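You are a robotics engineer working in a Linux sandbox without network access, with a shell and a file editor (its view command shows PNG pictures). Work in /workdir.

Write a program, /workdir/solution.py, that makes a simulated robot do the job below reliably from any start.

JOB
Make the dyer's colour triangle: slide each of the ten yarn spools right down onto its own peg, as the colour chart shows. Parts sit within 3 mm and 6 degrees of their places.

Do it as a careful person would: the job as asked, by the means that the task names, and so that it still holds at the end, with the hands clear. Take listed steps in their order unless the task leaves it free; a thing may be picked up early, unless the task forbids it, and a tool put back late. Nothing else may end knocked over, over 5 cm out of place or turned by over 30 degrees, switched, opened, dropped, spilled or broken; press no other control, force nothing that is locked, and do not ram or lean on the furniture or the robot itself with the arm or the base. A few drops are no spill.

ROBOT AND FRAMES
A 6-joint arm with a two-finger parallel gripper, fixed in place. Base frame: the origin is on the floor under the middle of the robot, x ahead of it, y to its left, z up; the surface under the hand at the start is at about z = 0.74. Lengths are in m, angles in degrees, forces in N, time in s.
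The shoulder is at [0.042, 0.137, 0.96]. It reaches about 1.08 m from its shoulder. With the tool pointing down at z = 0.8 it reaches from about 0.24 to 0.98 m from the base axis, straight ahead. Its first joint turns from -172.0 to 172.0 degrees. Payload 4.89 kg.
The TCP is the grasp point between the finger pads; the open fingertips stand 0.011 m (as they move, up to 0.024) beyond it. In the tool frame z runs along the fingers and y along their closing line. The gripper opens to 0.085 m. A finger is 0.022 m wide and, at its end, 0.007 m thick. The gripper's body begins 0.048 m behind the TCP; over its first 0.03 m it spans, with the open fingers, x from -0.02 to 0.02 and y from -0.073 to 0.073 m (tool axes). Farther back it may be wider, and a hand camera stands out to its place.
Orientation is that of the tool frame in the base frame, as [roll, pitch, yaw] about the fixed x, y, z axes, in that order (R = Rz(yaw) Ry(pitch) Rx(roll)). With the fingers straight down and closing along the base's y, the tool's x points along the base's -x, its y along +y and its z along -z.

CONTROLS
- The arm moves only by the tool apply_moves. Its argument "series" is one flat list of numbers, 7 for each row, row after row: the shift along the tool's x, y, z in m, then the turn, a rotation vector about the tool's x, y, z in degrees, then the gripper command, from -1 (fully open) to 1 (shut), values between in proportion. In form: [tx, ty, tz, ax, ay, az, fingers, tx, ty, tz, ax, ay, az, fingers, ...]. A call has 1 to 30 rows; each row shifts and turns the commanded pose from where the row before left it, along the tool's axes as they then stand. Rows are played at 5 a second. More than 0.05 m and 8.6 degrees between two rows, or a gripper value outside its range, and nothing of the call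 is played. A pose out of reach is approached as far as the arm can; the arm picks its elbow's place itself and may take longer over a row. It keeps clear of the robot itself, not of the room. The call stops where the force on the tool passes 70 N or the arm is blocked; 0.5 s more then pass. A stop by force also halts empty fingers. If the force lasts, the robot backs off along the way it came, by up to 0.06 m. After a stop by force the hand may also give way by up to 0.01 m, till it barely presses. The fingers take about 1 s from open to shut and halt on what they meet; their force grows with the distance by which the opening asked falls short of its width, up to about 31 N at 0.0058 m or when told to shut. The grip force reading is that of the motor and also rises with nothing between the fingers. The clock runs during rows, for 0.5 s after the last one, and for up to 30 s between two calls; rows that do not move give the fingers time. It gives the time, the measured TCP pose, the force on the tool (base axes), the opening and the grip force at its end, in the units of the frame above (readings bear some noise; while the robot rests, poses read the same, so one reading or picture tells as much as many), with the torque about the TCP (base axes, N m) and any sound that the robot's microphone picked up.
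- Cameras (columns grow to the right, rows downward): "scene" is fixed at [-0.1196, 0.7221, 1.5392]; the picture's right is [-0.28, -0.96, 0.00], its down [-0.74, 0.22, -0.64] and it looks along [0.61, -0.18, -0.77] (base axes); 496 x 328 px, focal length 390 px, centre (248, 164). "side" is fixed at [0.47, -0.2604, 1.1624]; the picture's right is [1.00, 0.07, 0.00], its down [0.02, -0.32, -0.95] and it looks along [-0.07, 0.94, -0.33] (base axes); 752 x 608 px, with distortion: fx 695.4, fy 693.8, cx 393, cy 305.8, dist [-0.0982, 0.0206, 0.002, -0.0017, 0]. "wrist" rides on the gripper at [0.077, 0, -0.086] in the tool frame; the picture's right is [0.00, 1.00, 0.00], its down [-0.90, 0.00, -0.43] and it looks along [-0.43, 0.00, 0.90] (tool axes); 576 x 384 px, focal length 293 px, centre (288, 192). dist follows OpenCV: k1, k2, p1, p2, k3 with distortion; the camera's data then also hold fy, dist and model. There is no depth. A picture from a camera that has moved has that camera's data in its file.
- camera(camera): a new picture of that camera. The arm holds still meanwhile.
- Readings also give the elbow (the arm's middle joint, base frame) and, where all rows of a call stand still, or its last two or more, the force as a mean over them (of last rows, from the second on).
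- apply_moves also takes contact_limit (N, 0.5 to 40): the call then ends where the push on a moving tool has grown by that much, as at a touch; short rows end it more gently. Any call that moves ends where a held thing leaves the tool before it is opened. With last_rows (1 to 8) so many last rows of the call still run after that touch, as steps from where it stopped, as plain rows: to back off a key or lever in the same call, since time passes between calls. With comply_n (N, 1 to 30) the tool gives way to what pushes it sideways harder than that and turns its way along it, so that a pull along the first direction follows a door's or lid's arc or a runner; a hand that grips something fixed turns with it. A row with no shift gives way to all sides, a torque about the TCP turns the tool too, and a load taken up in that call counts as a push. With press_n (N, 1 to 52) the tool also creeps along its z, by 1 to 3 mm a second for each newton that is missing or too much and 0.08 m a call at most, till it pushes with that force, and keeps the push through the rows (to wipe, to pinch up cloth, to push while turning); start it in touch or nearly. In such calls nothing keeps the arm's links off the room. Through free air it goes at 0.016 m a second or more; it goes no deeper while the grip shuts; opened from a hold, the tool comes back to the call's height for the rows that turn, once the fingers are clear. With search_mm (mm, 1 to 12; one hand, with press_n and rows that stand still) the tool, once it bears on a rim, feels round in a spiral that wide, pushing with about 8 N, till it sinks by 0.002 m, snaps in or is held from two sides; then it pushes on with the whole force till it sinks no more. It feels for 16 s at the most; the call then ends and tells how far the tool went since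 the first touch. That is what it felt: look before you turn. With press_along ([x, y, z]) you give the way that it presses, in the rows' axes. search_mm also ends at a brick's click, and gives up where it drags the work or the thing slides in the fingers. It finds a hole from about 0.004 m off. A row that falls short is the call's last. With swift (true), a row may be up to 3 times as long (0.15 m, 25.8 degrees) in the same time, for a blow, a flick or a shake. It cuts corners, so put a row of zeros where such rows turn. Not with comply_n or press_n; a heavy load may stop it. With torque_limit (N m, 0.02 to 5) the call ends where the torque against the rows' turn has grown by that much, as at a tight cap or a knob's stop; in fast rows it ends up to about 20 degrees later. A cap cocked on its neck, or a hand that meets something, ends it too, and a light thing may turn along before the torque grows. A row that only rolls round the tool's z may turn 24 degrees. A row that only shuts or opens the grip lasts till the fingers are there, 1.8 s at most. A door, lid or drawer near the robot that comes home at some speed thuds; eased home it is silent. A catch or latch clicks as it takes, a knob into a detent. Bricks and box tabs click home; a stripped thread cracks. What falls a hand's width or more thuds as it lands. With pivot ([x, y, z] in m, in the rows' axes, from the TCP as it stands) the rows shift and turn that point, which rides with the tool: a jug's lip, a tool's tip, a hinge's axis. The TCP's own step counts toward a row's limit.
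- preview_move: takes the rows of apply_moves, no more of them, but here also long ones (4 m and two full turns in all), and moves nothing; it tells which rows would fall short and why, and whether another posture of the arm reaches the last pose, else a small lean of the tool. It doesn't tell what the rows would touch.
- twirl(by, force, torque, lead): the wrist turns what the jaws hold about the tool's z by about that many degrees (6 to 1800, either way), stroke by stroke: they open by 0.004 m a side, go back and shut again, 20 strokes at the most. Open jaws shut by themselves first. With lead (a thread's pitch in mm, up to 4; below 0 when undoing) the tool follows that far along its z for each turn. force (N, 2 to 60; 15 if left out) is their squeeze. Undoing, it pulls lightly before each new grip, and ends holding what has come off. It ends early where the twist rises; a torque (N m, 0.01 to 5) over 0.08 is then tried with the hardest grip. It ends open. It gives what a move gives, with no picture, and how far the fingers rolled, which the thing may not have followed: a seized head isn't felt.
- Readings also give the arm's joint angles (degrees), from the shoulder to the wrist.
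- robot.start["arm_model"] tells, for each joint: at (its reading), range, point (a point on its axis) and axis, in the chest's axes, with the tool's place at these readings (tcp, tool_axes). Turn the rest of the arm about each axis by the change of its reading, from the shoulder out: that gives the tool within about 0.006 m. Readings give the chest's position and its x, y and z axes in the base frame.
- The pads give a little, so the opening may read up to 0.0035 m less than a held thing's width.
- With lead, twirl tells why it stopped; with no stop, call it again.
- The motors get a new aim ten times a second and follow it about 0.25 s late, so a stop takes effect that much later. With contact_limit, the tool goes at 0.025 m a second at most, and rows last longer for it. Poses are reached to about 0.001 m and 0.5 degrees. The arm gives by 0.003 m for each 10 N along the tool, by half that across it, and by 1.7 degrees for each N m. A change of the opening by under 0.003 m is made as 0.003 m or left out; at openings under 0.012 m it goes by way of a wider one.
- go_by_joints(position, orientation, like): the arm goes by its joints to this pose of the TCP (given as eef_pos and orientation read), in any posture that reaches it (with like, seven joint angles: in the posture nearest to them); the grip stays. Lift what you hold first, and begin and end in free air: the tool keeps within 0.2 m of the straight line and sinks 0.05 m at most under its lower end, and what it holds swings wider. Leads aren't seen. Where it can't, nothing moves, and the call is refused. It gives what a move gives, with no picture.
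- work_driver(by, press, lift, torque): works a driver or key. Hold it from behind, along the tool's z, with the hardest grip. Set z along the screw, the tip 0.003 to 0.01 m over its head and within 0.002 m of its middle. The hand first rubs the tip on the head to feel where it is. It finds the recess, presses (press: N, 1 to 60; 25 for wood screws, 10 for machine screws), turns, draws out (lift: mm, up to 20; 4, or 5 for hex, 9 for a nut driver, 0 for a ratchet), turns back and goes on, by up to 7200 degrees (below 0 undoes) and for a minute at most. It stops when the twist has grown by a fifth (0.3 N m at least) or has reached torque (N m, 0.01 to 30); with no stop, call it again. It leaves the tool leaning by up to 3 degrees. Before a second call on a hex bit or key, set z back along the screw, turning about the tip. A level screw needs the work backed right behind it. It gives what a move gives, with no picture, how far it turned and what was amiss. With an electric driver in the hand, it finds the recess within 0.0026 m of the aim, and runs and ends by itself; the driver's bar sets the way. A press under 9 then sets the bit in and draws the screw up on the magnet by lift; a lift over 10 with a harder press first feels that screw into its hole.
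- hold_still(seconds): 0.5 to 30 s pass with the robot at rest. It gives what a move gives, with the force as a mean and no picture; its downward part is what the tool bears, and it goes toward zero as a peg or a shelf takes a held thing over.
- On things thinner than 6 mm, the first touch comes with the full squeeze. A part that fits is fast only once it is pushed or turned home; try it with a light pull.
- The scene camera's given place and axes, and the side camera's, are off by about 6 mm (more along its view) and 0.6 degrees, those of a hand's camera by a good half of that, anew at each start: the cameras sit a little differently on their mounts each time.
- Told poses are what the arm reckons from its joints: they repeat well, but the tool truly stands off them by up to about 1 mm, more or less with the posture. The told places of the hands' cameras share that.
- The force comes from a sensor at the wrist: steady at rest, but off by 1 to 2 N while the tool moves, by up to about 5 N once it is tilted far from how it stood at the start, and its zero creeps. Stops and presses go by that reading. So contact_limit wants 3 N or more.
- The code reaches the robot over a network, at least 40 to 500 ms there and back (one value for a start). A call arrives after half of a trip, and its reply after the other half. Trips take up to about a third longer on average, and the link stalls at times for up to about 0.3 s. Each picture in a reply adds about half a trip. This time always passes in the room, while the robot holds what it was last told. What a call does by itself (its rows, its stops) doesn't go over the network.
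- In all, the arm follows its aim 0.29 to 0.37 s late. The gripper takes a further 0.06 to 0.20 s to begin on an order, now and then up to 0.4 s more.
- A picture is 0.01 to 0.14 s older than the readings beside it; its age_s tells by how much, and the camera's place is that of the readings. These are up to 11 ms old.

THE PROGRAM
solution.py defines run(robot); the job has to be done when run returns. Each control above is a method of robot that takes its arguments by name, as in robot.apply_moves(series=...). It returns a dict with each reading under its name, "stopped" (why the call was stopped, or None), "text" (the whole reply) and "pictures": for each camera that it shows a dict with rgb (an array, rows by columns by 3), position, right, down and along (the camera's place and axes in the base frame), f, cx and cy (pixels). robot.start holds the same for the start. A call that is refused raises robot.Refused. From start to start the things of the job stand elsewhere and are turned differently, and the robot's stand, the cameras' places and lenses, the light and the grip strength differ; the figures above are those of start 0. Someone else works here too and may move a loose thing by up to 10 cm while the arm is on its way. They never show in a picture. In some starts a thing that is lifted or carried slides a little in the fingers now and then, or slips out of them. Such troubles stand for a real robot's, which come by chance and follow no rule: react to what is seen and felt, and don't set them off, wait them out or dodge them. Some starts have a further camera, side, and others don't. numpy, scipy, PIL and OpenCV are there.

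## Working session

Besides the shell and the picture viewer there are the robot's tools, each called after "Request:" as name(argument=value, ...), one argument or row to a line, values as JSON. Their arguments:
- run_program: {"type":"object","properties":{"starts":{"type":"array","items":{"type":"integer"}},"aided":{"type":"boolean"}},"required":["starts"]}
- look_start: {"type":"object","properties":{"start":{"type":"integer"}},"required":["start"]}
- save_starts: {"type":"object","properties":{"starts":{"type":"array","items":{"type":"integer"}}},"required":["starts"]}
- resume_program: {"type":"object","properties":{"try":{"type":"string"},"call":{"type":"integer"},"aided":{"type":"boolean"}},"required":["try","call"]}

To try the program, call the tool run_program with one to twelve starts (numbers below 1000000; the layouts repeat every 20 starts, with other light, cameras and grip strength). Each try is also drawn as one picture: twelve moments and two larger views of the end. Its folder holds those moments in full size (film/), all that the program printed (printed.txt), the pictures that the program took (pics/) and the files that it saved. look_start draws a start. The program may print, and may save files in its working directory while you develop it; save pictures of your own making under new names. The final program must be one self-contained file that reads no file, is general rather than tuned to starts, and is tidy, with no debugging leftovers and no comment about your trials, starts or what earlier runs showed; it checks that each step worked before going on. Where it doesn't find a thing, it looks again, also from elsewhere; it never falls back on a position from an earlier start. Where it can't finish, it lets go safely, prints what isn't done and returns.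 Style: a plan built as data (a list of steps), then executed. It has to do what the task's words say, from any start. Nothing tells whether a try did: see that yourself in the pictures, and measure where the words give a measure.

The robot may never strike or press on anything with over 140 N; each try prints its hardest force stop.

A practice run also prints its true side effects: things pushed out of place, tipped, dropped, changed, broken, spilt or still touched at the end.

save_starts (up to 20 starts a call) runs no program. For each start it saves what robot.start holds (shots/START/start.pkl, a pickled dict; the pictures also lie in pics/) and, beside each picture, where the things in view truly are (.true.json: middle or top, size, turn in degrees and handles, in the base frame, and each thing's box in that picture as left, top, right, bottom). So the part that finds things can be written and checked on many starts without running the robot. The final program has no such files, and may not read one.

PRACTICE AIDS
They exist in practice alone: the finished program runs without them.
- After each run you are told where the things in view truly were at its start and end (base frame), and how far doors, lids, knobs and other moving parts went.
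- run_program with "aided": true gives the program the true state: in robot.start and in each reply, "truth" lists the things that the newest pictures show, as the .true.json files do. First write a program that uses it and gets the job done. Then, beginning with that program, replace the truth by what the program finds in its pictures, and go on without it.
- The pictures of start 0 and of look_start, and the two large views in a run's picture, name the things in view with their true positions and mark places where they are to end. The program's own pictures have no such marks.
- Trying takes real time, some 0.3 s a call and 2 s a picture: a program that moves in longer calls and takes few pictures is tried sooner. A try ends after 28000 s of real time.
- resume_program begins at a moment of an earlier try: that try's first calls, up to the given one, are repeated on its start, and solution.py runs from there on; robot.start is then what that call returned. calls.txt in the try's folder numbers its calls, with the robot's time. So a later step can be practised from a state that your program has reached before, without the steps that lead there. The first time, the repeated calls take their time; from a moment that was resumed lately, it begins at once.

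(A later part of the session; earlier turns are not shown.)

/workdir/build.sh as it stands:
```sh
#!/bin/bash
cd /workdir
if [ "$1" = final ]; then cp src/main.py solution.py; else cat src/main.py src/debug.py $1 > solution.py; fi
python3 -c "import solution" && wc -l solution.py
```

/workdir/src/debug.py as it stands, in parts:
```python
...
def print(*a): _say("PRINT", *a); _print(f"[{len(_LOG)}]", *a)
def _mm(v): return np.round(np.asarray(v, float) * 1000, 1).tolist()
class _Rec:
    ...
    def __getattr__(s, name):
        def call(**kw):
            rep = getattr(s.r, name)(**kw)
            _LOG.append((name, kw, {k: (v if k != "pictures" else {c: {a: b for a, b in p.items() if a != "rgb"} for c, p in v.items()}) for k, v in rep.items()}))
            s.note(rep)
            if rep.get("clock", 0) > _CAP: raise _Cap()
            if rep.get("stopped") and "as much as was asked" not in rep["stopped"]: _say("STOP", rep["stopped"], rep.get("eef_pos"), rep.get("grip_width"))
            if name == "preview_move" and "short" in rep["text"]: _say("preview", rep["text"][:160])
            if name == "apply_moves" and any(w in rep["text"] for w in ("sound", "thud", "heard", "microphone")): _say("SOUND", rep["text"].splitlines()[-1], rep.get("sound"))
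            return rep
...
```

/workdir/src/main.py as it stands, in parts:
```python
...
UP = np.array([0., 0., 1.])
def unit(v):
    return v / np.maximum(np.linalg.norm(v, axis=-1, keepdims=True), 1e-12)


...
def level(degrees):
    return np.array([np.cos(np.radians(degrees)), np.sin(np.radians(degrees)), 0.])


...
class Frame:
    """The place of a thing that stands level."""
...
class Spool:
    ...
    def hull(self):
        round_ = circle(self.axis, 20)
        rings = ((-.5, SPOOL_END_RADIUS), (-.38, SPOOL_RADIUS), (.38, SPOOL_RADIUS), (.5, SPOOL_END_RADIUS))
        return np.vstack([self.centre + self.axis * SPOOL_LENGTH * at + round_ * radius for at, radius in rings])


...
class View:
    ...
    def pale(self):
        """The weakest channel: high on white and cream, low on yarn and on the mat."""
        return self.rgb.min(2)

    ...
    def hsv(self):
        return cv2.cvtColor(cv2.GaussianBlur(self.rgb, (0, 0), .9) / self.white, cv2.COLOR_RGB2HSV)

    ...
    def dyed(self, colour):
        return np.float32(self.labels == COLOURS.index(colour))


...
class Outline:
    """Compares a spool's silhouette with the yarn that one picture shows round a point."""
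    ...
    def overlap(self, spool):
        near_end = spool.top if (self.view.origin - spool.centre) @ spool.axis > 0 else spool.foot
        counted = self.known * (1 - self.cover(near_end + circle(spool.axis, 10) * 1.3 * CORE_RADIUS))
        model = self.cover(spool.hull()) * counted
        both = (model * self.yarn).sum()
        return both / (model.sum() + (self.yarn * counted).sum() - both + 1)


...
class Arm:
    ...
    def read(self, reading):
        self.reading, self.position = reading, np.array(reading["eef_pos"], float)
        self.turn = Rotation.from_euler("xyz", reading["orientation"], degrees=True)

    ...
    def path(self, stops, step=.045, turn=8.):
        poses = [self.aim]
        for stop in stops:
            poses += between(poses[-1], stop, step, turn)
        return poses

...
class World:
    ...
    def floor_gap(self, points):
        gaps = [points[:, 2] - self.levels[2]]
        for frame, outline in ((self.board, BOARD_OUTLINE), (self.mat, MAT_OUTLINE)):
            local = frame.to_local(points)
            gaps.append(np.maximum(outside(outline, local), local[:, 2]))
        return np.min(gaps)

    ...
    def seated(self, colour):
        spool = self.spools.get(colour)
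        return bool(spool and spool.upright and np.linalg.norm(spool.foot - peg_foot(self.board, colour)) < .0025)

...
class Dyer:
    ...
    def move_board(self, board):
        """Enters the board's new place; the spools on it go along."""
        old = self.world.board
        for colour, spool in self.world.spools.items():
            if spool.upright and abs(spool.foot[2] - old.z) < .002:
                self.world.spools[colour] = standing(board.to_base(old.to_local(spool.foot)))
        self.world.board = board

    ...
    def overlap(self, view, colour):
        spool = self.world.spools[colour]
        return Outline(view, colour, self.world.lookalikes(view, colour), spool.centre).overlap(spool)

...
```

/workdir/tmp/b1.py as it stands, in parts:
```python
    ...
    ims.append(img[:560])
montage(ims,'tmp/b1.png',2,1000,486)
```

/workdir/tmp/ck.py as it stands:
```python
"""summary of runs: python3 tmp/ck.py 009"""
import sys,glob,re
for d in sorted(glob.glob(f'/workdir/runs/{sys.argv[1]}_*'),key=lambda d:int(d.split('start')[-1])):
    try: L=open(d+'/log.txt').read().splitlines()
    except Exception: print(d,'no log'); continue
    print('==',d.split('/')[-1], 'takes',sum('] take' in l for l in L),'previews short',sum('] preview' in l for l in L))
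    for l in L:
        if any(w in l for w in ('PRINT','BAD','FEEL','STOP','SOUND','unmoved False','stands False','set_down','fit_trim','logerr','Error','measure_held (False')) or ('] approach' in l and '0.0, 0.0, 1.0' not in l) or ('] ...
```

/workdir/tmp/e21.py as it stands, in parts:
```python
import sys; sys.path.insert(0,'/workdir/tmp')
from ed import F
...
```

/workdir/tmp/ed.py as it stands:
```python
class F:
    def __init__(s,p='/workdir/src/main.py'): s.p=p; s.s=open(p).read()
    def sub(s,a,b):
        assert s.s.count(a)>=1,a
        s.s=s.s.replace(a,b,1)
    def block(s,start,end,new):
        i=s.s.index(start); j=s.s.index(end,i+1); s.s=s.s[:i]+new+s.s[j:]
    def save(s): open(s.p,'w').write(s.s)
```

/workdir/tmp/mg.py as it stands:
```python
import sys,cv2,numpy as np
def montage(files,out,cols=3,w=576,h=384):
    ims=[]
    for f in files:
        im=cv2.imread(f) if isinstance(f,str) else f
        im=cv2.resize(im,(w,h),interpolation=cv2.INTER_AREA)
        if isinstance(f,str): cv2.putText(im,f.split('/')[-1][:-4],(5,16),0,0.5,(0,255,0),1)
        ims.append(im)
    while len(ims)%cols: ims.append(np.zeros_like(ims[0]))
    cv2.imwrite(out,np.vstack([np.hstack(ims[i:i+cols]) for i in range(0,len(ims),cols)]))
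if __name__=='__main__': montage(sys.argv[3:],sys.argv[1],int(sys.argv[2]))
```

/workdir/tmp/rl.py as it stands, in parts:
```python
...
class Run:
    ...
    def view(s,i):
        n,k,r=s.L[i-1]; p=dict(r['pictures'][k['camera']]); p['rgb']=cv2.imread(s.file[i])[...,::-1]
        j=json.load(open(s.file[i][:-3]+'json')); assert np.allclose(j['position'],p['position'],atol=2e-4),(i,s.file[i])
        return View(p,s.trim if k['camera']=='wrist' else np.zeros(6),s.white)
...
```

Request:
run_program(
  starts=[8,9,11,12,14,15],
  aided=true,
)

```text
start 8: the program ran to its end; ended at 249 s after 203 calls; force stops 0; side effects: none; picture: runs/012_start8/film.png
truly, at the start (base frame, m): triangle peg board middle [0.466, 0.487, 0.776], turned -45.0 degrees; yellow yarn spool middle [0.623, 0.265, 0.772], turned -39.0 degrees; gold yarn spool middle [0.211, 0.659, 0.772], turned 7.0 degrees; green yarn spool middle [0.704, 0.322, 0.772], turned 71.0 degrees; orange yarn spool middle [0.407, 0.699, 0.772], turned -24.0 degrees; brown yarn spool middle [0.651, 0.431, 0.772], turned 108.0 degrees; teal yarn spool middle [0.294, 0.619, 0.772], turned 60.0 degrees; red yarn spool middle [0.541, 0.265, 0.772], turned -40.0 degrees; pink yarn spool middle [0.33, 0.767, 0.772], turned 127.0 degrees; purple yarn spool middle [0.248, 0.579, 0.772], turned -130.0 degrees; blue yarn spool middle [0.608, 0.339, 0.772], turned 34.0 degrees; black work board middle [0.463, 0.484, 0.744], turned -45.0 degrees
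truly, at the end (base frame, m): triangle peg board middle [0.465, 0.486, 0.776], turned -45.0 degrees; yellow yarn spool middle [0.526, 0.547, 0.79], turned -17.0 degrees; gold yarn spool middle [0.464, 0.531, 0.79], turned -48.0 degrees; green yarn spool middle [0.509, 0.486, 0.79], turned 90.0 degrees; orange yarn spool middle [0.402, 0.514, 0.79], turned -32.0 degrees; brown yarn spool middle [0.447, 0.469, 0.79], turned 120.0 degrees; teal yarn spool middle [0.493, 0.424, 0.79], turned 37.0 degrees; red yarn spool middle [0.341, 0.497, 0.79], turned -11.0 degrees; pink yarn spool middle [0.385, 0.452, 0.79], turned 110.0 degrees; purple yarn spool middle [0.431, 0.407, 0.79], turned -154.0 degrees; blue yarn spool middle [0.476, 0.362, 0.79], turned 42.0 degrees; black work board middle [0.463, 0.484, 0.744], turned -45.0 degrees; standing colour chart middle [0.654, 0.675, 0.873], turned -45.0 degrees
[45] DROP at [472.4, 538.0, 862.3]
[45] place gold: the gold spool left the fingers
[203] All ten spools sit on their pegs.

start 9: the program ran to its end; ended at 487 s after 301 calls; force stops 0; side effects: none; picture: runs/012_start9/film.png
truly, at the start (base frame, m): triangle peg board middle [0.466, 0.487, 0.776], turned -45.0 degrees; yellow yarn spool middle [0.629, 0.24, 0.772], turned -3.0 degrees; gold yarn spool middle [0.219, 0.651, 0.772], turned 172.0 degrees; green yarn spool middle [0.704, 0.322, 0.772], turned 71.0 degrees; orange yarn spool middle [0.386, 0.701, 0.772], turned -137.0 degrees; brown yarn spool middle [0.68, 0.376, 0.772], turned -148.0 degrees; teal yarn spool middle [0.318, 0.629, 0.772], turned -151.0 degrees; red yarn spool middle [0.568, 0.269, 0.772], turned -111.0 degrees; pink yarn spool middle [0.336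, 0.732, 0.772], turned -161.0 degrees; purple yarn spool middle [0.244, 0.562, 0.772], turned 135.0 degrees; blue yarn spool middle [0.608, 0.339, 0.772], turned 34.0 degrees; black work board middle [0.463, 0.484, 0.744], turned -45.0 degrees; blue tie-dyed t-shirt middle [0.867, 0.083, 0.772], its own corners (two of the hem, then the upper outer ends) [[0.92, 0.142, 0.741], [0.875, 0.085, 0.741], [0.763, 0.118, 0.741], [0.96, 0.068, 0.741]], the middle of its top edge [0.792, 0.04, 0.745], 20% lying open
truly, at the end (base frame, m): triangle peg board middle [0.466, 0.487, 0.776], turned -45.0 degrees; yellow yarn spool middle [0.527, 0.548, 0.79], turned 22.0 degrees; gold yarn spool middle [0.465, 0.532, 0.79], turned -125.0 degrees; green yarn spool middle [0.511, 0.486, 0.79], turned 60.0 degrees; orange yarn spool middle [0.404, 0.515, 0.79], turned -176.0 degrees; brown yarn spool middle [0.449, 0.47, 0.79], turned -131.0 degrees; teal yarn spool middle [0.494, 0.424, 0.79], turned -151.0 degrees; red yarn spool middle [0.342, 0.498, 0.79], turned -82.0 degrees; pink yarn spool middle [0.387, 0.454, 0.79], turned -176.0 degrees; purple yarn spool middle [0.432, 0.408, 0.79], turned 113.0 degrees; blue yarn spool middle [0.477, 0.363, 0.79], turned 67.0 degrees; black work board middle [0.463, 0.484, 0.744], turned -45.0 degrees; standing colour chart middle [0.654, 0.675, 0.873], turned -45.0 degrees
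[46] DROP at [465.9, 532.8, 849.7]
[46] place gold: the gold spool left the fingers
[68] DROP at [246.1, 662.4, 810.6]
[68] place gold: the arm did not arrive (out of reach)
[136] DROP at [494.6, 425.0, 850.1]
[136] place teal: the teal spool left the fingers
[240] DROP at [487.1, 370.9, 863.2]
[240] place blue: the blue spool left the fingers
[301] All ten spools sit on their pegs.

start 11: the program ran to its end; ended at 778 s after 544 calls; force stops 0; side effects: none; picture: runs/012_start11/film.png
truly, at the start (base frame, m): triangle peg board middle [0.536, 0.487, 0.776], turned -45.0 degrees; yellow yarn spool middle [0.7, 0.24, 0.772], turned -3.0 degrees; gold yarn spool middle [0.167, 0.711, 0.763], turned -98.0 degrees; green yarn spool middle [0.774, 0.322, 0.772], turned 71.0 degrees; orange yarn spool middle [0.481, 0.672, 0.772], turned -77.0 degrees; brown yarn spool middle [0.738, 0.393, 0.772], turned 38.0 degrees; teal yarn spool middle [0.389, 0.629, 0.772], turned -151.0 degrees; red yarn spool middle [0.612, 0.265, 0.772], turned -40.0 degrees; pink yarn spool middle [0.342, 0.708, 0.772], turned 0.0 degrees; purple yarn spool middle [0.327, 0.542, 0.772], turned -49.0 degrees; blue yarn spool middle [0.663, 0.337, 0.772], turned 0.0 degrees
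truly, at the end (base frame, m): triangle peg board middle [0.538, 0.489, 0.776], turned -45.0 degrees; yellow yarn spool middle [0.6, 0.55, 0.79], turned 110.0 degrees; gold yarn spool middle [0.537, 0.534, 0.79], turned -109.0 degrees; green yarn spool middle [0.583, 0.489, 0.79], turned 148.0 degrees; orange yarn spool middle [0.476, 0.517, 0.79], turned -85.0 degrees; brown yarn spool middle [0.522, 0.471, 0.79], turned 89.0 degrees; teal yarn spool middle [0.567, 0.427, 0.79], turned -172.0 degrees; red yarn spool middle [0.415, 0.5, 0.79], turned -13.0 degrees; pink yarn spool middle [0.46, 0.455, 0.79], turned -20.0 degrees; purple yarn spool middle [0.505, 0.41, 0.79], turned -69.0 degrees; blue yarn spool middle [0.551, 0.365, 0.79], turned 172.0 degrees; black work board middle [0.534, 0.484, 0.744], turned -45.0 degrees; standing colour chart middle [0.725, 0.675, 0.873], turned -45.0 degrees
[62] DROP at [536.2, 533.1, 848.8]
[62] place gold: the gold spool left the fingers
[141] DROP at [536.5, 532.3, 848.8]
[141] place gold: the gold spool left the fingers
[183] place gold: the gold spool left the fingers
[251] DROP at [520.7, 470.7, 849.2]
[251] place brown: the brown spool left the fingers
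[313] place brown: the brown spool was not between the fingers
[333] place brown: the brown spool was not between the fingers
[401] DROP at [549.7, 364.7, 848.3]
[401] place blue: the blue spool left the fingers
[544] All ten spools sit on their pegs.

start 12: the program ran to its end; ended at 332 s after 263 calls; force stops 0; side effects: none; picture: runs/012_start12/film.png
truly, at the start (base frame, m): triangle peg board middle [0.624, 0.015, 0.776], turned -90.0 degrees; yellow yarn spool middle [0.565, -0.275, 0.772], turned -48.0 degrees; gold yarn spool middle [0.551, 0.33, 0.772], turned -144.0 degrees; green yarn spool middle [0.699, -0.277, 0.772], turned -158.0 degrees; orange yarn spool middle [0.722, 0.243, 0.772], turned -76.0 degrees; brown yarn spool middle [0.715, -0.155, 0.772], turned 63.0 degrees; teal yarn spool middle [0.615, 0.235, 0.772], turned 83.0 degrees; red yarn spool middle [0.536, -0.188, 0.772], turned -152.0 degrees; pink yarn spool middle [0.649, 0.306, 0.772], turned -15.0 degrees; purple yarn spool middle [0.52, 0.225, 0.772], turned 90.0 degrees; blue yarn spool middle [0.62, -0.19, 0.772], turned -11.0 degrees; blue tie-dyed t-shirt middle [0.622, -0.554, 0.772], its own corners (two of the hem, then the upper outer ends) [[0.701, -0.549, 0.741], [0.629, -0.559, 0.741], [0.572, -0.456, 0.741], [0.677, -0.631, 0.741]], the middle of its top edge [0.538, -0.532, 0.745], 20% lying open; black work board middle [0.62, 0.015, 0.744], turned -90.0 degrees
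truly, at the end (base frame, m): triangle peg board middle [0.623, 0.015, 0.776], turned -90.0 degrees; yellow yarn spool middle [0.71, 0.014, 0.79], turned -22.0 degrees; gold yarn spool middle [0.654, 0.046, 0.79], turned -171.0 degrees; green yarn spool middle [0.654, -0.017, 0.79], turned -137.0 degrees; orange yarn spool middle [0.599, 0.078, 0.79], turned -86.0 degrees; brown yarn spool middle [0.599, 0.014, 0.79], turned 76.0 degrees; teal yarn spool middle [0.599, -0.049, 0.79], turned 127.0 degrees; red yarn spool middle [0.544, 0.11, 0.79], turned -121.0 degrees; pink yarn spool middle [0.543, 0.046, 0.79], turned -35.0 degrees; purple yarn spool middle [0.544, -0.017, 0.79], turned 65.0 degrees; blue yarn spool middle [0.543, -0.082, 0.79], turned -3.0 degrees; black work board middle [0.62, 0.015, 0.744], turned -90.0 degrees; standing colour chart middle [0.89, 0.015, 0.873], turned -90.0 degrees
[28] DROP at [624.2, -166.1, 863.4]
[28] place yellow: the yellow spool left the fingers
[105] DROP at [611.2, -50.0, 862.7]
[105] place teal: the teal spool left the fingers
[118] DROP at [612.7, -39.2, 864.0]
[118] place teal: the teal spool left the fingers
[133] DROP at [598.7, -48.9, 849.6]
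[133] place teal: the teal spool left the fingers
[263] All ten spools sit on their pegs.

start 14: the program ran to its end; ended at 559 s after 330 calls; force stops 0; side effects: none; picture: runs/012_start14/film.png
truly, at the start (base frame, m): triangle peg board middle [0.536, 0.558, 0.776], turned -45.0 degrees; yellow yarn spool middle [0.713, 0.323, 0.772], turned -70.0 degrees; gold yarn spool middle [0.27, 0.728, 0.772], turned 36.0 degrees; green yarn spool middle [0.752, 0.371, 0.772], turned -4.0 degrees; orange yarn spool middle [0.438, 0.759, 0.772], turned -53.0 degrees; brown yarn spool middle [0.738, 0.484, 0.772], turned 82.0 degrees; teal yarn spool middle [0.37, 0.692, 0.772], turned 5.0 degrees; red yarn spool middle [0.612, 0.336, 0.772], turned -40.0 degrees; pink yarn spool middle [0.354, 0.764, 0.772], turned 69.0 degrees; purple yarn spool middle [0.315, 0.633, 0.772], turned 135.0 degrees; blue yarn spool middle [0.679, 0.41, 0.772], turned 34.0 degrees
truly, at the end (base frame, m): triangle peg board middle [0.537, 0.558, 0.776], turned -45.0 degrees; yellow yarn spool middle [0.598, 0.618, 0.79], turned -48.0 degrees; gold yarn spool middle [0.536, 0.602, 0.79], turned 14.0 degrees; green yarn spool middle [0.581, 0.557, 0.79], turned 13.0 degrees; orange yarn spool middle [0.474, 0.586, 0.79], turned -61.0 degrees; brown yarn spool middle [0.52, 0.54, 0.79], turned 85.0 degrees; teal yarn spool middle [0.565, 0.495, 0.79], turned 179.0 degrees; red yarn spool middle [0.413, 0.569, 0.79], turned -15.0 degrees; pink yarn spool middle [0.458, 0.524, 0.79], turned 52.0 degrees; purple yarn spool middle [0.503, 0.479, 0.79], turned 115.0 degrees; blue yarn spool middle [0.549, 0.434, 0.79], turned 41.0 degrees; black work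 board middle [0.534, 0.555, 0.744], turned -45.0 degrees; standing colour chart middle [0.725, 0.746, 0.873], turned -45.0 degrees
[93] DROP at [515.4, 556.2, 863.7]
[93] place teal: the teal spool left the fingers
[151] DROP at [565.0, 495.3, 848.5]
[151] place teal: the teal spool left the fingers
[187] DROP at [565.4, 496.0, 847.8]
[187] place teal: the teal spool left the fingers
[237] DROP at [653.6, 510.3, 862.6]
[237] place brown: the brown spool left the fingers
[330] All ten spools sit on their pegs.

start 15: the program ran to its end; ended at 431 s after 355 calls; force stops 0; side effects: none; picture: runs/012_start15/film.png
truly, at the start (base frame, m): triangle peg board middle [0.624, -0.035, 0.776], turned -90.0 degrees; yellow yarn spool middle [0.554, -0.305, 0.772], turned -158.0 degrees; gold yarn spool middle [0.494, 0.362, 0.763], turned 157.0 degrees; green yarn spool middle [0.675, -0.32, 0.772], turned 26.0 degrees; orange yarn spool middle [0.702, 0.161, 0.772], turned 70.0 degrees; brown yarn spool middle [0.693, -0.23, 0.772], turned -150.0 degrees; teal yarn spool middle [0.62, 0.17, 0.772], turned 164.0 degrees; red yarn spool middle [0.52, -0.245, 0.772], turned -85.0 degrees; pink yarn spool middle [0.734, 0.231, 0.772], turned 120.0 degrees; purple yarn spool middle [0.52, 0.175, 0.772], turned 90.0 degrees; blue yarn spool middle [0.62, -0.24, 0.772], turned -11.0 degrees; black work board middle [0.62, -0.035, 0.744], turned -90.0 degrees
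truly, at the end (base frame, m): triangle peg board middle [0.625, -0.034, 0.776], turned -90.0 degrees; yellow yarn spool middle [0.711, -0.034, 0.79], turned -134.0 degrees; gold yarn spool middle [0.656, -0.002, 0.79], turned 64.0 degrees; green yarn spool middle [0.656, -0.066, 0.79], turned 48.0 degrees; orange yarn spool middle [0.601, 0.03, 0.79], turned 170.0 degrees; brown yarn spool middle [0.601, -0.033, 0.79], turned -135.0 degrees; teal yarn spool middle [0.601, -0.098, 0.79], turned 27.0 degrees; red yarn spool middle [0.545, 0.062, 0.79], turned -53.0 degrees; pink yarn spool middle [0.545, -0.002, 0.79], turned 102.0 degrees; purple yarn spool middle [0.546, -0.066, 0.79], turned 65.0 degrees; blue yarn spool middle [0.546, -0.13, 0.79], turned -3.0 degrees; black work board middle [0.62, -0.035, 0.744], turned -90.0 degrees; standing colour chart middle [0.895, -0.052, 0.873], turned -90.0 degrees
[26] place yellow: the yellow spool was not between the fingers
[87] DROP at [611.5, -100.4, 862.4]
[87] place teal: the teal spool left the fingers
[130] DROP at [617.3, 214.5, 861.7]
[130] place teal: the teal spool left the fingers
[199] DROP at [600.5, 28.9, 846.7]
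[199] place orange: the orange spool left the fingers
[233] DROP at [612.7, 32.0, 861.7]
[233] place orange: the orange spool left the fingers
[355] All ten spools sit on their pegs.
```

```bash
cd /workdir && python3 tmp/ck.py 012 | sed 's/, 0\.0\]/]/' | cut -c1-190
```

```text
== 012_start8 takes 11 previews short 0
    [15] fit_trim (5, [-0.7, -1.8, 0.1], [-0.22, 0.02, 0.03], [448.8, 468.1, 766.4], (314.95), 0.2)
    [45] PRINT DROP at [472.4, 538.0, 862.3]
    [45] PRINT place gold: the gold spool left the fingers
    [203] PRINT All ten spools sit on their pegs.
== 012_start9 takes 16 previews short 0
    [15] fit_trim (5, [0.2, -0.9, 5.1], [0.24, 0.05, 0.36], [448.5, 470.6, 766.6], (315.03), 0.6)
    [46] PRINT DROP at [465.9, 532.8, 849.7]
    [46] PRINT place gold: the gold spool left the fingers
    [61] approach ('gold', ([485.5, 550.7, 782.8], [0.61, 0.79]), ([-12.8, -0.0, 22.5], 4, -36, 52.2, 3.8), 'true', ([0.484, 0.552, 0.783], 90, 142.0))
    [68] PRINT DROP at [246.1, 662.4, 810.6]
    [68] PRINT place gold: the arm did not arrive (out of reach)
    [73] set_down ([246.0, 661.7, 873.4], 54)
    [136] PRINT DROP at [494.6, 425.0, 850.1]
    [136] PRINT place teal: the teal spool left the fingers
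    [151] approach ('teal', ([564.6, 406.0, 764.9], [0.46, 0.89]), ([0.0, 0.0, 6.8], -63, 0, 65.0, 32.8), 'true', ([0.565, 0.405, 0.765], 90, 153.0))
    [161] set_down ([614.9, 209.4, 834.2], 0)
    [173] approach ('teal', ([614.6, 210.1, 764.9], [-0.22, -0.97]), ([3.6, -0.0, 10.9], 58, -36, 52.2, 23.8), 'true', ([0.614, 0.21, 0.765], 90, -11.0))
    [182] set_down ([626.4, 207.0, 838.0], 54)
    [240] PRINT DROP at [487.1, 370.9, 863.2]
    [240] PRINT place blue: the blue spool left the fingers
    [301] PRINT All ten spools sit on their pegs.
== 012_start11 takes 26 previews short 0
    [15] fit_trim (5, [2.7, 1.9, 5.1], [0.09, 0.35, 0.27], [519.1, 470.2, 766.3], (315.05), 0.3)
    [62] PRINT DROP at [536.2, 533.1, 848.8]
    [62] PRINT place gold: the gold spool left the fingers
    [74] approach ('gold', ([560.9, 565.4, 782.7], [0.66, 0.75]), None, 'true', ([0.56, 0.566, 0.783], 90, 140.0))
    [86] set_down ([281.6, 610.2, 843.5], 0)
    [98] approach ('gold', ([561.8, 568.2, 776.8], [0.66, 0.74, 0.12]), ([-7.9, -0.0, 14.3], 3, 0, 44.2, 7.0), 'true', ([0.56, 0.567, 0.783], 90, 140.0))
    [107] set_down ([661.2, 191.5, 839.2], 7)
    [119] approach ('gold', ([663.3, 189.3, 764.7], [-0.74, 0.67]), ([3.5, -0.0, 10.8], 122, -36, 52.2, 56.7), 'true', ([0.663, 0.189, 0.765], 90, 46.0))
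    [129] set_down ([672.1, 180.6, 839.1], 54)
    [141] PRINT DROP at [536.5, 532.3, 848.8]
    [141] PRINT place gold: the gold spool left the fingers
    [156] approach ('gold', ([569.1, 554.8, 777.5], [0.8, 0.58, 0.14]), ([-3.5, 0.0, 15.7], -8, 20, 52.2, 2.0), 'true', ([0.567, 0.554, 0.783], 90, -51.0))
    [165] set_down ([668.2, 184.3, 841.4], 28)
    [177] approach ('gold', ([660.6, 187.6, 764.6], [-0.75, 0.66]), ([3.6, -0.0, 10.9], 123, -36, 52.2, 55.5), 'true', ([0.66, 0.188, 0.765], 90, -134.0))
    [183] STOP stopped in row 12: the held thing left the tool; the commanded pose is now the measured one [0.666, 0.1838, 0.8623] 0.0
    [183] PRINT place gold: the gold spool left the fingers
    [198] approach ('gold', ([714.6, 107.6, 755.6], [0.13, 0.99]), ([3.4, -0.0, 10.7], 74, -36, 52.2, 137.7), 'true', ([0.713, 0.108, 0.756], 90, -7.0))
    [207] set_down ([672.5, 180.4, 838.6], 54)
    [251] PRINT DROP at [520.7, 470.7, 849.2]
    [251] PRINT place brown: the brown spool left the fingers
    [263] approach ('brown', ([545.9, 494.0, 788.1], [0.61, 0.66, 0.44]), None, 'true', ([0.544, 0.493, 0.794], 56, 43.0))
    [275] set_down ([387.4, 589.5, 845.6], 0)
    [287] approach ('brown', ([556.0, 505.8, 782.7], [0.63, 0.78]), ([5.0, 0.0, 6.6], -81, 0, 57.0, 4.6), 'true', ([0.557, 0.505, 0.784], 90, -40.0))
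    [296] set_down ([661.7, 190.4, 833.7], 0)
    [308] approach ('brown', ([666.7, 185.2, 764.7], [0.74, 0.67]), ([3.5, -0.0, 10.8], 27, -36, 52.2, 26.8), 'true', ([0.666, 0.186, 0.765], 90, 135.0))
    [313] PRINT place brown: the brown spool was not between the fingers
    [328] approach ('brown', ([666.2, 185.9, 764.7], [0.71, 0.71]), ([3.5, -0.0, 10.8], -151, -36, 52.2, 14.8), 'true', ([0.666, 0.186, 0.765], 90, 135.0))
    [333] PRINT place brown: the brown spool was not between the fingers
    [348] approach ('brown', ([666.9, 185.0, 764.7], [0.73, 0.68]), ([-4.1, 0.0, 9.4], 27, 50, 52.2, 18.3), 'true', ([0.666, 0.186, 0.765], 90, 135.0))
    [357] set_down ([658.8, 181.4, 839.4], -40)
    [401] PRINT DROP at [549.7, 364.7, 848.3]
    [401] PRINT place blue: the blue spool left the fingers
    [416] approach ('blue', ([577.1, 389.4, 782.7], [0.74, 0.67]), ([-12.8, 0.0, 22.5], 8, -36, 52.2, 4.0), 'true', ([0.578, 0.388, 0.783], 90, -50.0))
    [425] set_down ([672.4, 180.2, 859.2], 54)
    [544] PRINT All ten spools sit on their pegs.
== 012_start12 takes 15 previews short 0
    [15] fit_trim (5, [-2.8, 0.6, 3.4], [0.28, 0.49, 0.13], [599.5, 14.8, 766.7], (270.02), 0.3)
    [28] PRINT DROP at [624.2, -166.1, 863.4]
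    [28] PRINT place yellow: the yellow spool left the fingers
    [105] PRINT DROP at [611.2, -50.0, 862.7]
    [105] PRINT place teal: the teal spool left the fingers
    [118] PRINT DROP at [612.7, -39.2, 864.0]
    [118] PRINT place teal: the teal spool left the fingers
    [133] PRINT DROP at [598.7, -48.9, 849.6]
    [133] PRINT place teal: the teal spool left the fingers
    [148] approach ('teal', ([626.7, -56.8, 783.1], [0.99, -0.15]), ([-8.7, 0.0, 19.5], -3, -36, 52.2, 5.6), 'true', ([0.627, -0.057, 0.783], 90, 78.0))
    [157] set_down ([596.8, -265.1, 855.4], 54)
    [263] PRINT All ten spools sit on their pegs.
== 012_start14 takes 18 previews short 1
    [16] fit_trim (5, [-2.8, 3.0, 4.8], [-0.11, 0.23, -0.1], [520.0, 539.8, 766.5], (314.88), 0.3)
    [93] PRINT DROP at [515.4, 556.2, 863.7]
    [93] PRINT place teal: the teal spool left the fingers
    [108] approach ('teal', ([426.1, 655.0, 764.6], [-0.38, 0.93]), ([0.0, 0.0, 8.9], 55, 0, 52.2, 27.5), 'true', ([0.425, 0.655, 0.765], 90, 22.0))
    [117] set_down ([242.6, 682.8, 836.3], 0)
    [129] approach ('teal', ([243.7, 683.5, 764.6], [0.64, -0.77]), ([3.7, -0.0, 11.1], -121, -36, 52.2, 51.4), 'true', ([0.243, 0.684, 0.765], 90, 41.0))
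    [139] set_down ([234.6, 691.7, 838.0], 54)
    [151] PRINT DROP at [565.0, 495.3, 848.5]
    [151] PRINT place teal: the teal spool left the fingers
    [166] approach ('teal', ([601.1, 503.3, 782.6], [0.86, 0.5]), ([-8.7, 0.0, 19.5], -10, -36, 52.2, 6.7), 'true', ([0.601, 0.503, 0.783], 90, 122.0))
    [175] set_down ([669.7, 249.5, 854.1], 54)
    [187] PRINT DROP at [565.4, 496.0, 847.8]
    [187] PRINT place teal: the teal spool left the fingers
    [202] approach ('teal', ([601.4, 514.7, 782.9], [0.83, 0.56]), ([-12.8, -0.0, 22.5], -7, -36, 40.2, 3.5), 'true', ([0.601, 0.515, 0.783], 90, -54.0))
    [211] set_down ([670.2, 249.0, 859.1], 54)
    [237] PRINT DROP at [653.6, 510.3, 862.6]
    [237] PRINT place brown: the brown spool left the fingers
    [330] PRINT All ten spools sit on their pegs.
== 012_start15 takes 18 previews short 0
    [15] fit_trim (5, [-1.1, -1.2, -3.4], [-0.1, -0.12, 0.01], [599.7, -34.2, 766.3], (270.09), 0.3)
    [26] PRINT place yellow: the yellow spool was not between the fingers
    [87] PRINT DROP at [611.5, -100.4, 862.4]
    [87] PRINT place teal: the teal spool left the fingers
    [99] approach ('teal', ([634.3, -29.3, 789.8], [0.86, -0.24, 0.44]), None, 'true', ([0.633, -0.031, 0.793], 56, 134.0))
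    [111] set_down ([649.8, 115.0, 845.1], 0)
    [123] approach ('teal', ([649.9, -21.1, 781.7], [0.96, -0.28]), ([-20.0, 0.0, 8.4], -15, 0, 52.2, 4.1), 'true', ([0.649, -0.023, 0.783], 90, 76.0))
    [130] PRINT DROP at [617.3, 214.5, 861.7]
    [130] PRINT place teal: the teal spool left the fingers
    [145] approach ('teal', ([625.3, 170.1, 763.7], [0.49, 0.87]), ([4.1, 0.0, 11.6], -135, -36, 40.2, 5.3), 'true', ([0.625, 0.169, 0.765], 90, 151.0))
    [155] set_down ([617.9, 215.4, 838.4], 54)
    [199] PRINT DROP at [600.5, 28.9, 846.7]
    [199] PRINT place orange: the orange spool left the fingers
    [214] approach ('orange', ([638.7, 31.7, 781.8], [0.98, -0.2]), ([-2.4, -0.0, 15.5], -15, -40, 40.2, 4.7), 'true', ([0.639, 0.031, 0.783], 90, 81.0))
    [223] set_down ([618.2, 214.1, 847.0], 50)
    [233] PRINT DROP at [612.7, 32.0, 861.7]
    [233] PRINT place orange: the orange spool left the fingers
    [355] PRINT All ten spools sit on their pegs.
```

```bash
cd /workdir && grep '^\[\(30[5-9]\|31[0-3]\|32[8-9]\|33[0-3]\|34[89]\|35[0-2]\)\]' runs/012_start11/log.txt | cut -c1-160; python3 - <<'E'
import sys; sys.path.insert(0,'/workdir/tmp')
from rl import *
from mg import montage
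R=Run('/workdir/runs/012_start11')
for i in list(range(308,314))+list(range(328,334)):
    n,k,r=R.L[i-1]
    if n=='apply_moves': print(i,r['eef_pos'],r['force'],r['grip_width'],r['stopped'] and r['stopped'][:60],{a:b for a,b in k.items() if a!='series'})
    else: print(i,n)
ids=[i for i in (308,311,328,331,348,351) if i in R.file]
ims=[]
for i in ids:
    v=R.view(i); img=np.uint8(v.rgb)[...,::-1].copy(); m=np.uint8(v.dyed('brown'))
    cs,_=cv2.findContours(m,cv2.RETR_LIST,cv2.CHAIN_APPROX_NONE); cv2.drawContours(img,cs,-1,(0,255,0),1); cv2.putText(img,str(i),(5,16),0,.6,(0,255,255)); ims.append(img)
montage(ims,'tmp/b1.png',3)
E
```

```text
[305] fit_outlines (3, ([667.4, 186.6, 758.7], [0.7, 0.72, 0.05]), 0.87)
[305] fit_outlines (3, ([666.7, 185.2, 764.7], [0.74, 0.67, 0.0]), 0.84)
[308] overlap 0.79
[308] approach ('brown', ([666.7, 185.2, 764.7], [0.74, 0.67, 0.0]), ([3.5, -0.0, 10.8], 27, -36, 52.2, 26.8), 'true', ([0.666, 0.186, 0.765], 90, 135.0))
[311] overlap 0.23
[313] PRINT place brown: the brown spool was not between the fingers
[328] overlap 0.83
[328] approach ('brown', ([666.2, 185.9, 764.7], [0.71, 0.71, 0.0]), ([3.5, -0.0, 10.8], -151, -36, 52.2, 14.8), 'true', ([0.666, 0.186, 0.765], 90, 135.0))
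[331] overlap 0.3
[333] PRINT place brown: the brown spool was not between the fingers
[348] overlap 0.84
[348] approach ('brown', ([666.9, 185.0, 764.7], [0.73, 0.68, 0.0]), ([-4.1, 0.0, 9.4], 27, 50, 52.2, 18.3), 'true', ([0.666, 0.186, 0.765], 90, 135.0))
[351] overlap 0.84
[352] take ('brown', ([-3.3, 0.0, 9.6], -40.0), 0.034, 526.3)
308 camera
309 [0.664, 0.1833, 0.8151] [-0.3, 0.0, 1.9] 0.0524 None {}
310 [0.6643, 0.183, 0.7753] [-0.8, 0.1, 2.1] 0.0524 None {'contact_limit': 5}
311 camera
312 [0.6642, 0.183, 0.7753] [-0.7, 0.2, 2.1] 0.0524 None {}
313 [0.6637, 0.1828, 0.8616] [-0.2, -0.2, 1.6] 0.0527 None {}
328 camera
329 [0.6689, 0.1881, 0.8152] [-1.2, 0.1, -0.9] 0.0524 None {}
330 [0.6688, 0.1876, 0.7755] [-0.9, 0.5, -0.3] 0.0524 None {'contact_limit': 5}
331 camera
332 [0.6689, 0.1876, 0.7756] [-1.1, 0.5, 0.0] 0.0524 None {}
333 [0.6684, 0.1886, 0.8624] [-0.9, 0.8, -0.4] 0.0527 None {}
```

View /workdir/tmp/b1.png

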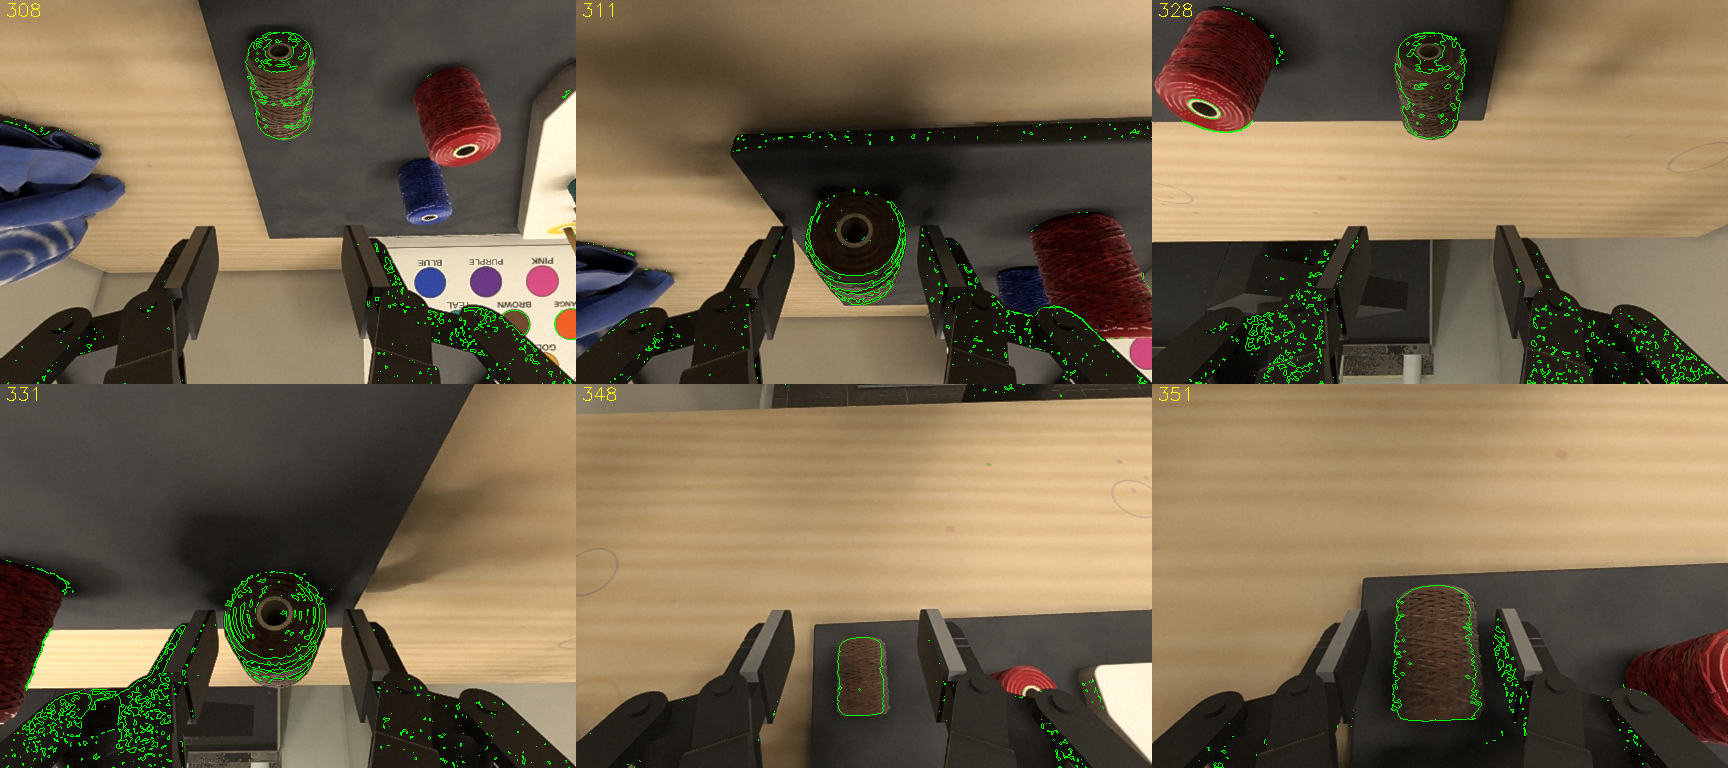

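```bash
cd /workdir && python3 - <<'E'
import sys; sys.path.insert(0,'/workdir/tmp')
from rl import *
R=Run('/workdir/runs/012_start11')
for i,(u,v) in ((311,(280,210)),(311,(280,280)),(331,(275,200)),(311,(280,170)),(308,(280,90))):
    V=R.view(i); h=V.hsv[v-5:v+5,u-8:u+8].reshape(-1,3); print(i,np.percentile(h,[10,50,90],axis=0).round(2).tolist(), V.rgb[v-5:v+5,u-8:u+8].mean((0,1)).round())
import collections
D=collections.defaultdict(list)
for d in glob.glob('/workdir/runs/0[01][9012]_*'):
    if not os.path.exists(d+'/log.txt'): continue
    L=open(d+'/log.txt').read().splitlines()
    for a,b in zip(L,L[1:]):
        if '] take' in b and '] overlap' in a: D[b.split("'")[1]].append(float(a.split()[-1]))
for c,v in D.items(): print(c,len(v),sorted(v)[:6])
E
```

```text
311 [[26.84, 0.46, 20.9], [29.08, 0.67, 25.35], [36.33, 0.72, 44.79]] [30. 20. 10.]
311 [[25.06, 0.26, 28.61], [28.07, 0.35, 40.02], [29.71, 0.48, 45.34]] [41. 31. 23.]
331 [[25.73, 0.58, 23.64], [26.92, 0.61, 28.41], [28.76, 0.65, 31.44]] [31. 19. 11.]
311 [[32.53, 0.06, 15.18], [50.48, 0.1, 16.53], [65.78, 0.16, 21.92]] [19. 17. 15.]
308 [[24.54, 0.32, 72.75], [25.69, 0.37, 82.59], [26.64, 0.43, 90.62]] [88. 65. 48.]
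yellow 33 [0.9, 0.9, 0.91, 0.91, 0.92, 0.92]
green 34 [0.87, 0.87, 0.91, 0.91, 0.92, 0.92]
teal 51 [0.78, 0.81, 0.83, 0.85, 0.89, 0.9]
brown 34 [0.82, 0.83, 0.83, 0.83, 0.84, 0.84]
orange 40 [0.82, 0.85, 0.89, 0.9, 0.9, 0.91]
blue 32 [0.9, 0.91, 0.92, 0.92, 0.92, 0.92]
purple 29 [0.84, 0.86, 0.86, 0.87, 0.87, 0.88]
red 30 [0.89, 0.9, 0.91, 0.91, 0.91, 0.92]
pink 29 [0.9, 0.9, 0.91, 0.91, 0.91, 0.92]
gold 43 [0.79, 0.85, 0.85, 0.85, 0.86, 0.87]
```

```bash
cd /workdir && cat > tmp/e22.py <<'E'
import sys; sys.path.insert(0,'/workdir/tmp')
from ed import F
f=F()
f.sub('''        hue = hue - 4 * (glare & (hue < 70))
''','''        hue = hue - 4 * (glare & (hue < 70))
        shaded_brown = (value < 40) & (np.abs(hue - 26) < 8)
        saturation = np.where(shaded_brown, np.minimum(saturation, .5), saturation)
''')
f.sub('''        self.world.spools[colour] = flat if flat_overlap > overlap - .04 else spool
''','''        lies = flat_overlap > overlap - .04 or (spool.axis[2] < .25 and spool.centre[2] < z + .004)
        sunk = min(0, self.world.floor_gap(spool.hull()))
        self.world.spools[colour] = flat if lies else replace(spool, centre=spool.centre - UP * sunk)
''')
f.save()
E
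python3 tmp/e22.py; python3 - <<'E'
import sys; sys.path.insert(0,'/workdir/tmp')
from rl import *
R=Run('/workdir/runs/012_start11')
for i,s in ((311,Spool(np.array([666.7, 185.2, 764.7])/1000,unit(np.array([.74,.67,0])))),(331,Spool(np.array([666.2, 185.9, 764.7])/1000,unit(np.array([.71,.71,0]))))):
    V=R.view(i); print(Outline(V,'brown',np.zeros(V.pale.shape,bool),s.centre).overlap(s))
E
```

```text
0.8173303
0.736683
```

```bash
cd /workdir && cat > src/stale.py <<'E'


# ======== practice only: makes the program's belief stale, as if the board or a spool had been moved
_rng = np.random.default_rng()
_moves = [0]
_CAP = 1000
_go = Dyer.go
def _staling(self, *stops, **options):
    w = self.world
    if w.mat and _moves[0] < 4 and _rng.random() < .07:
        _moves[0] += 1
        shift = level(_rng.uniform(0, 360)) * _rng.choice([.006, .015, .032, .064, .1])
        loose = [c for c in w.spools if not w.seated(c)]
        if _rng.random() < .75 or not loose:
            self.move_board(Frame(*(w.board.origin + shift), w.board.yaw + _rng.uniform(-10, 10) * _rng.integers(2)))
            print("STALE board", _mm(shift), self.holding, _mm(self.arm.aim.position))
        else:
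            for c in loose: w.spools[c] = replace(w.spools[c], centre=w.spools[c].centre + level(_rng.uniform(0, 360)) * _rng.uniform(0, .1))
            print("STALE spools", loose)
    return _go(self, *stops, **options)
Dyer.go = _staling
E
./build.sh src/stale.py
```

```text
1476 solution.py
```

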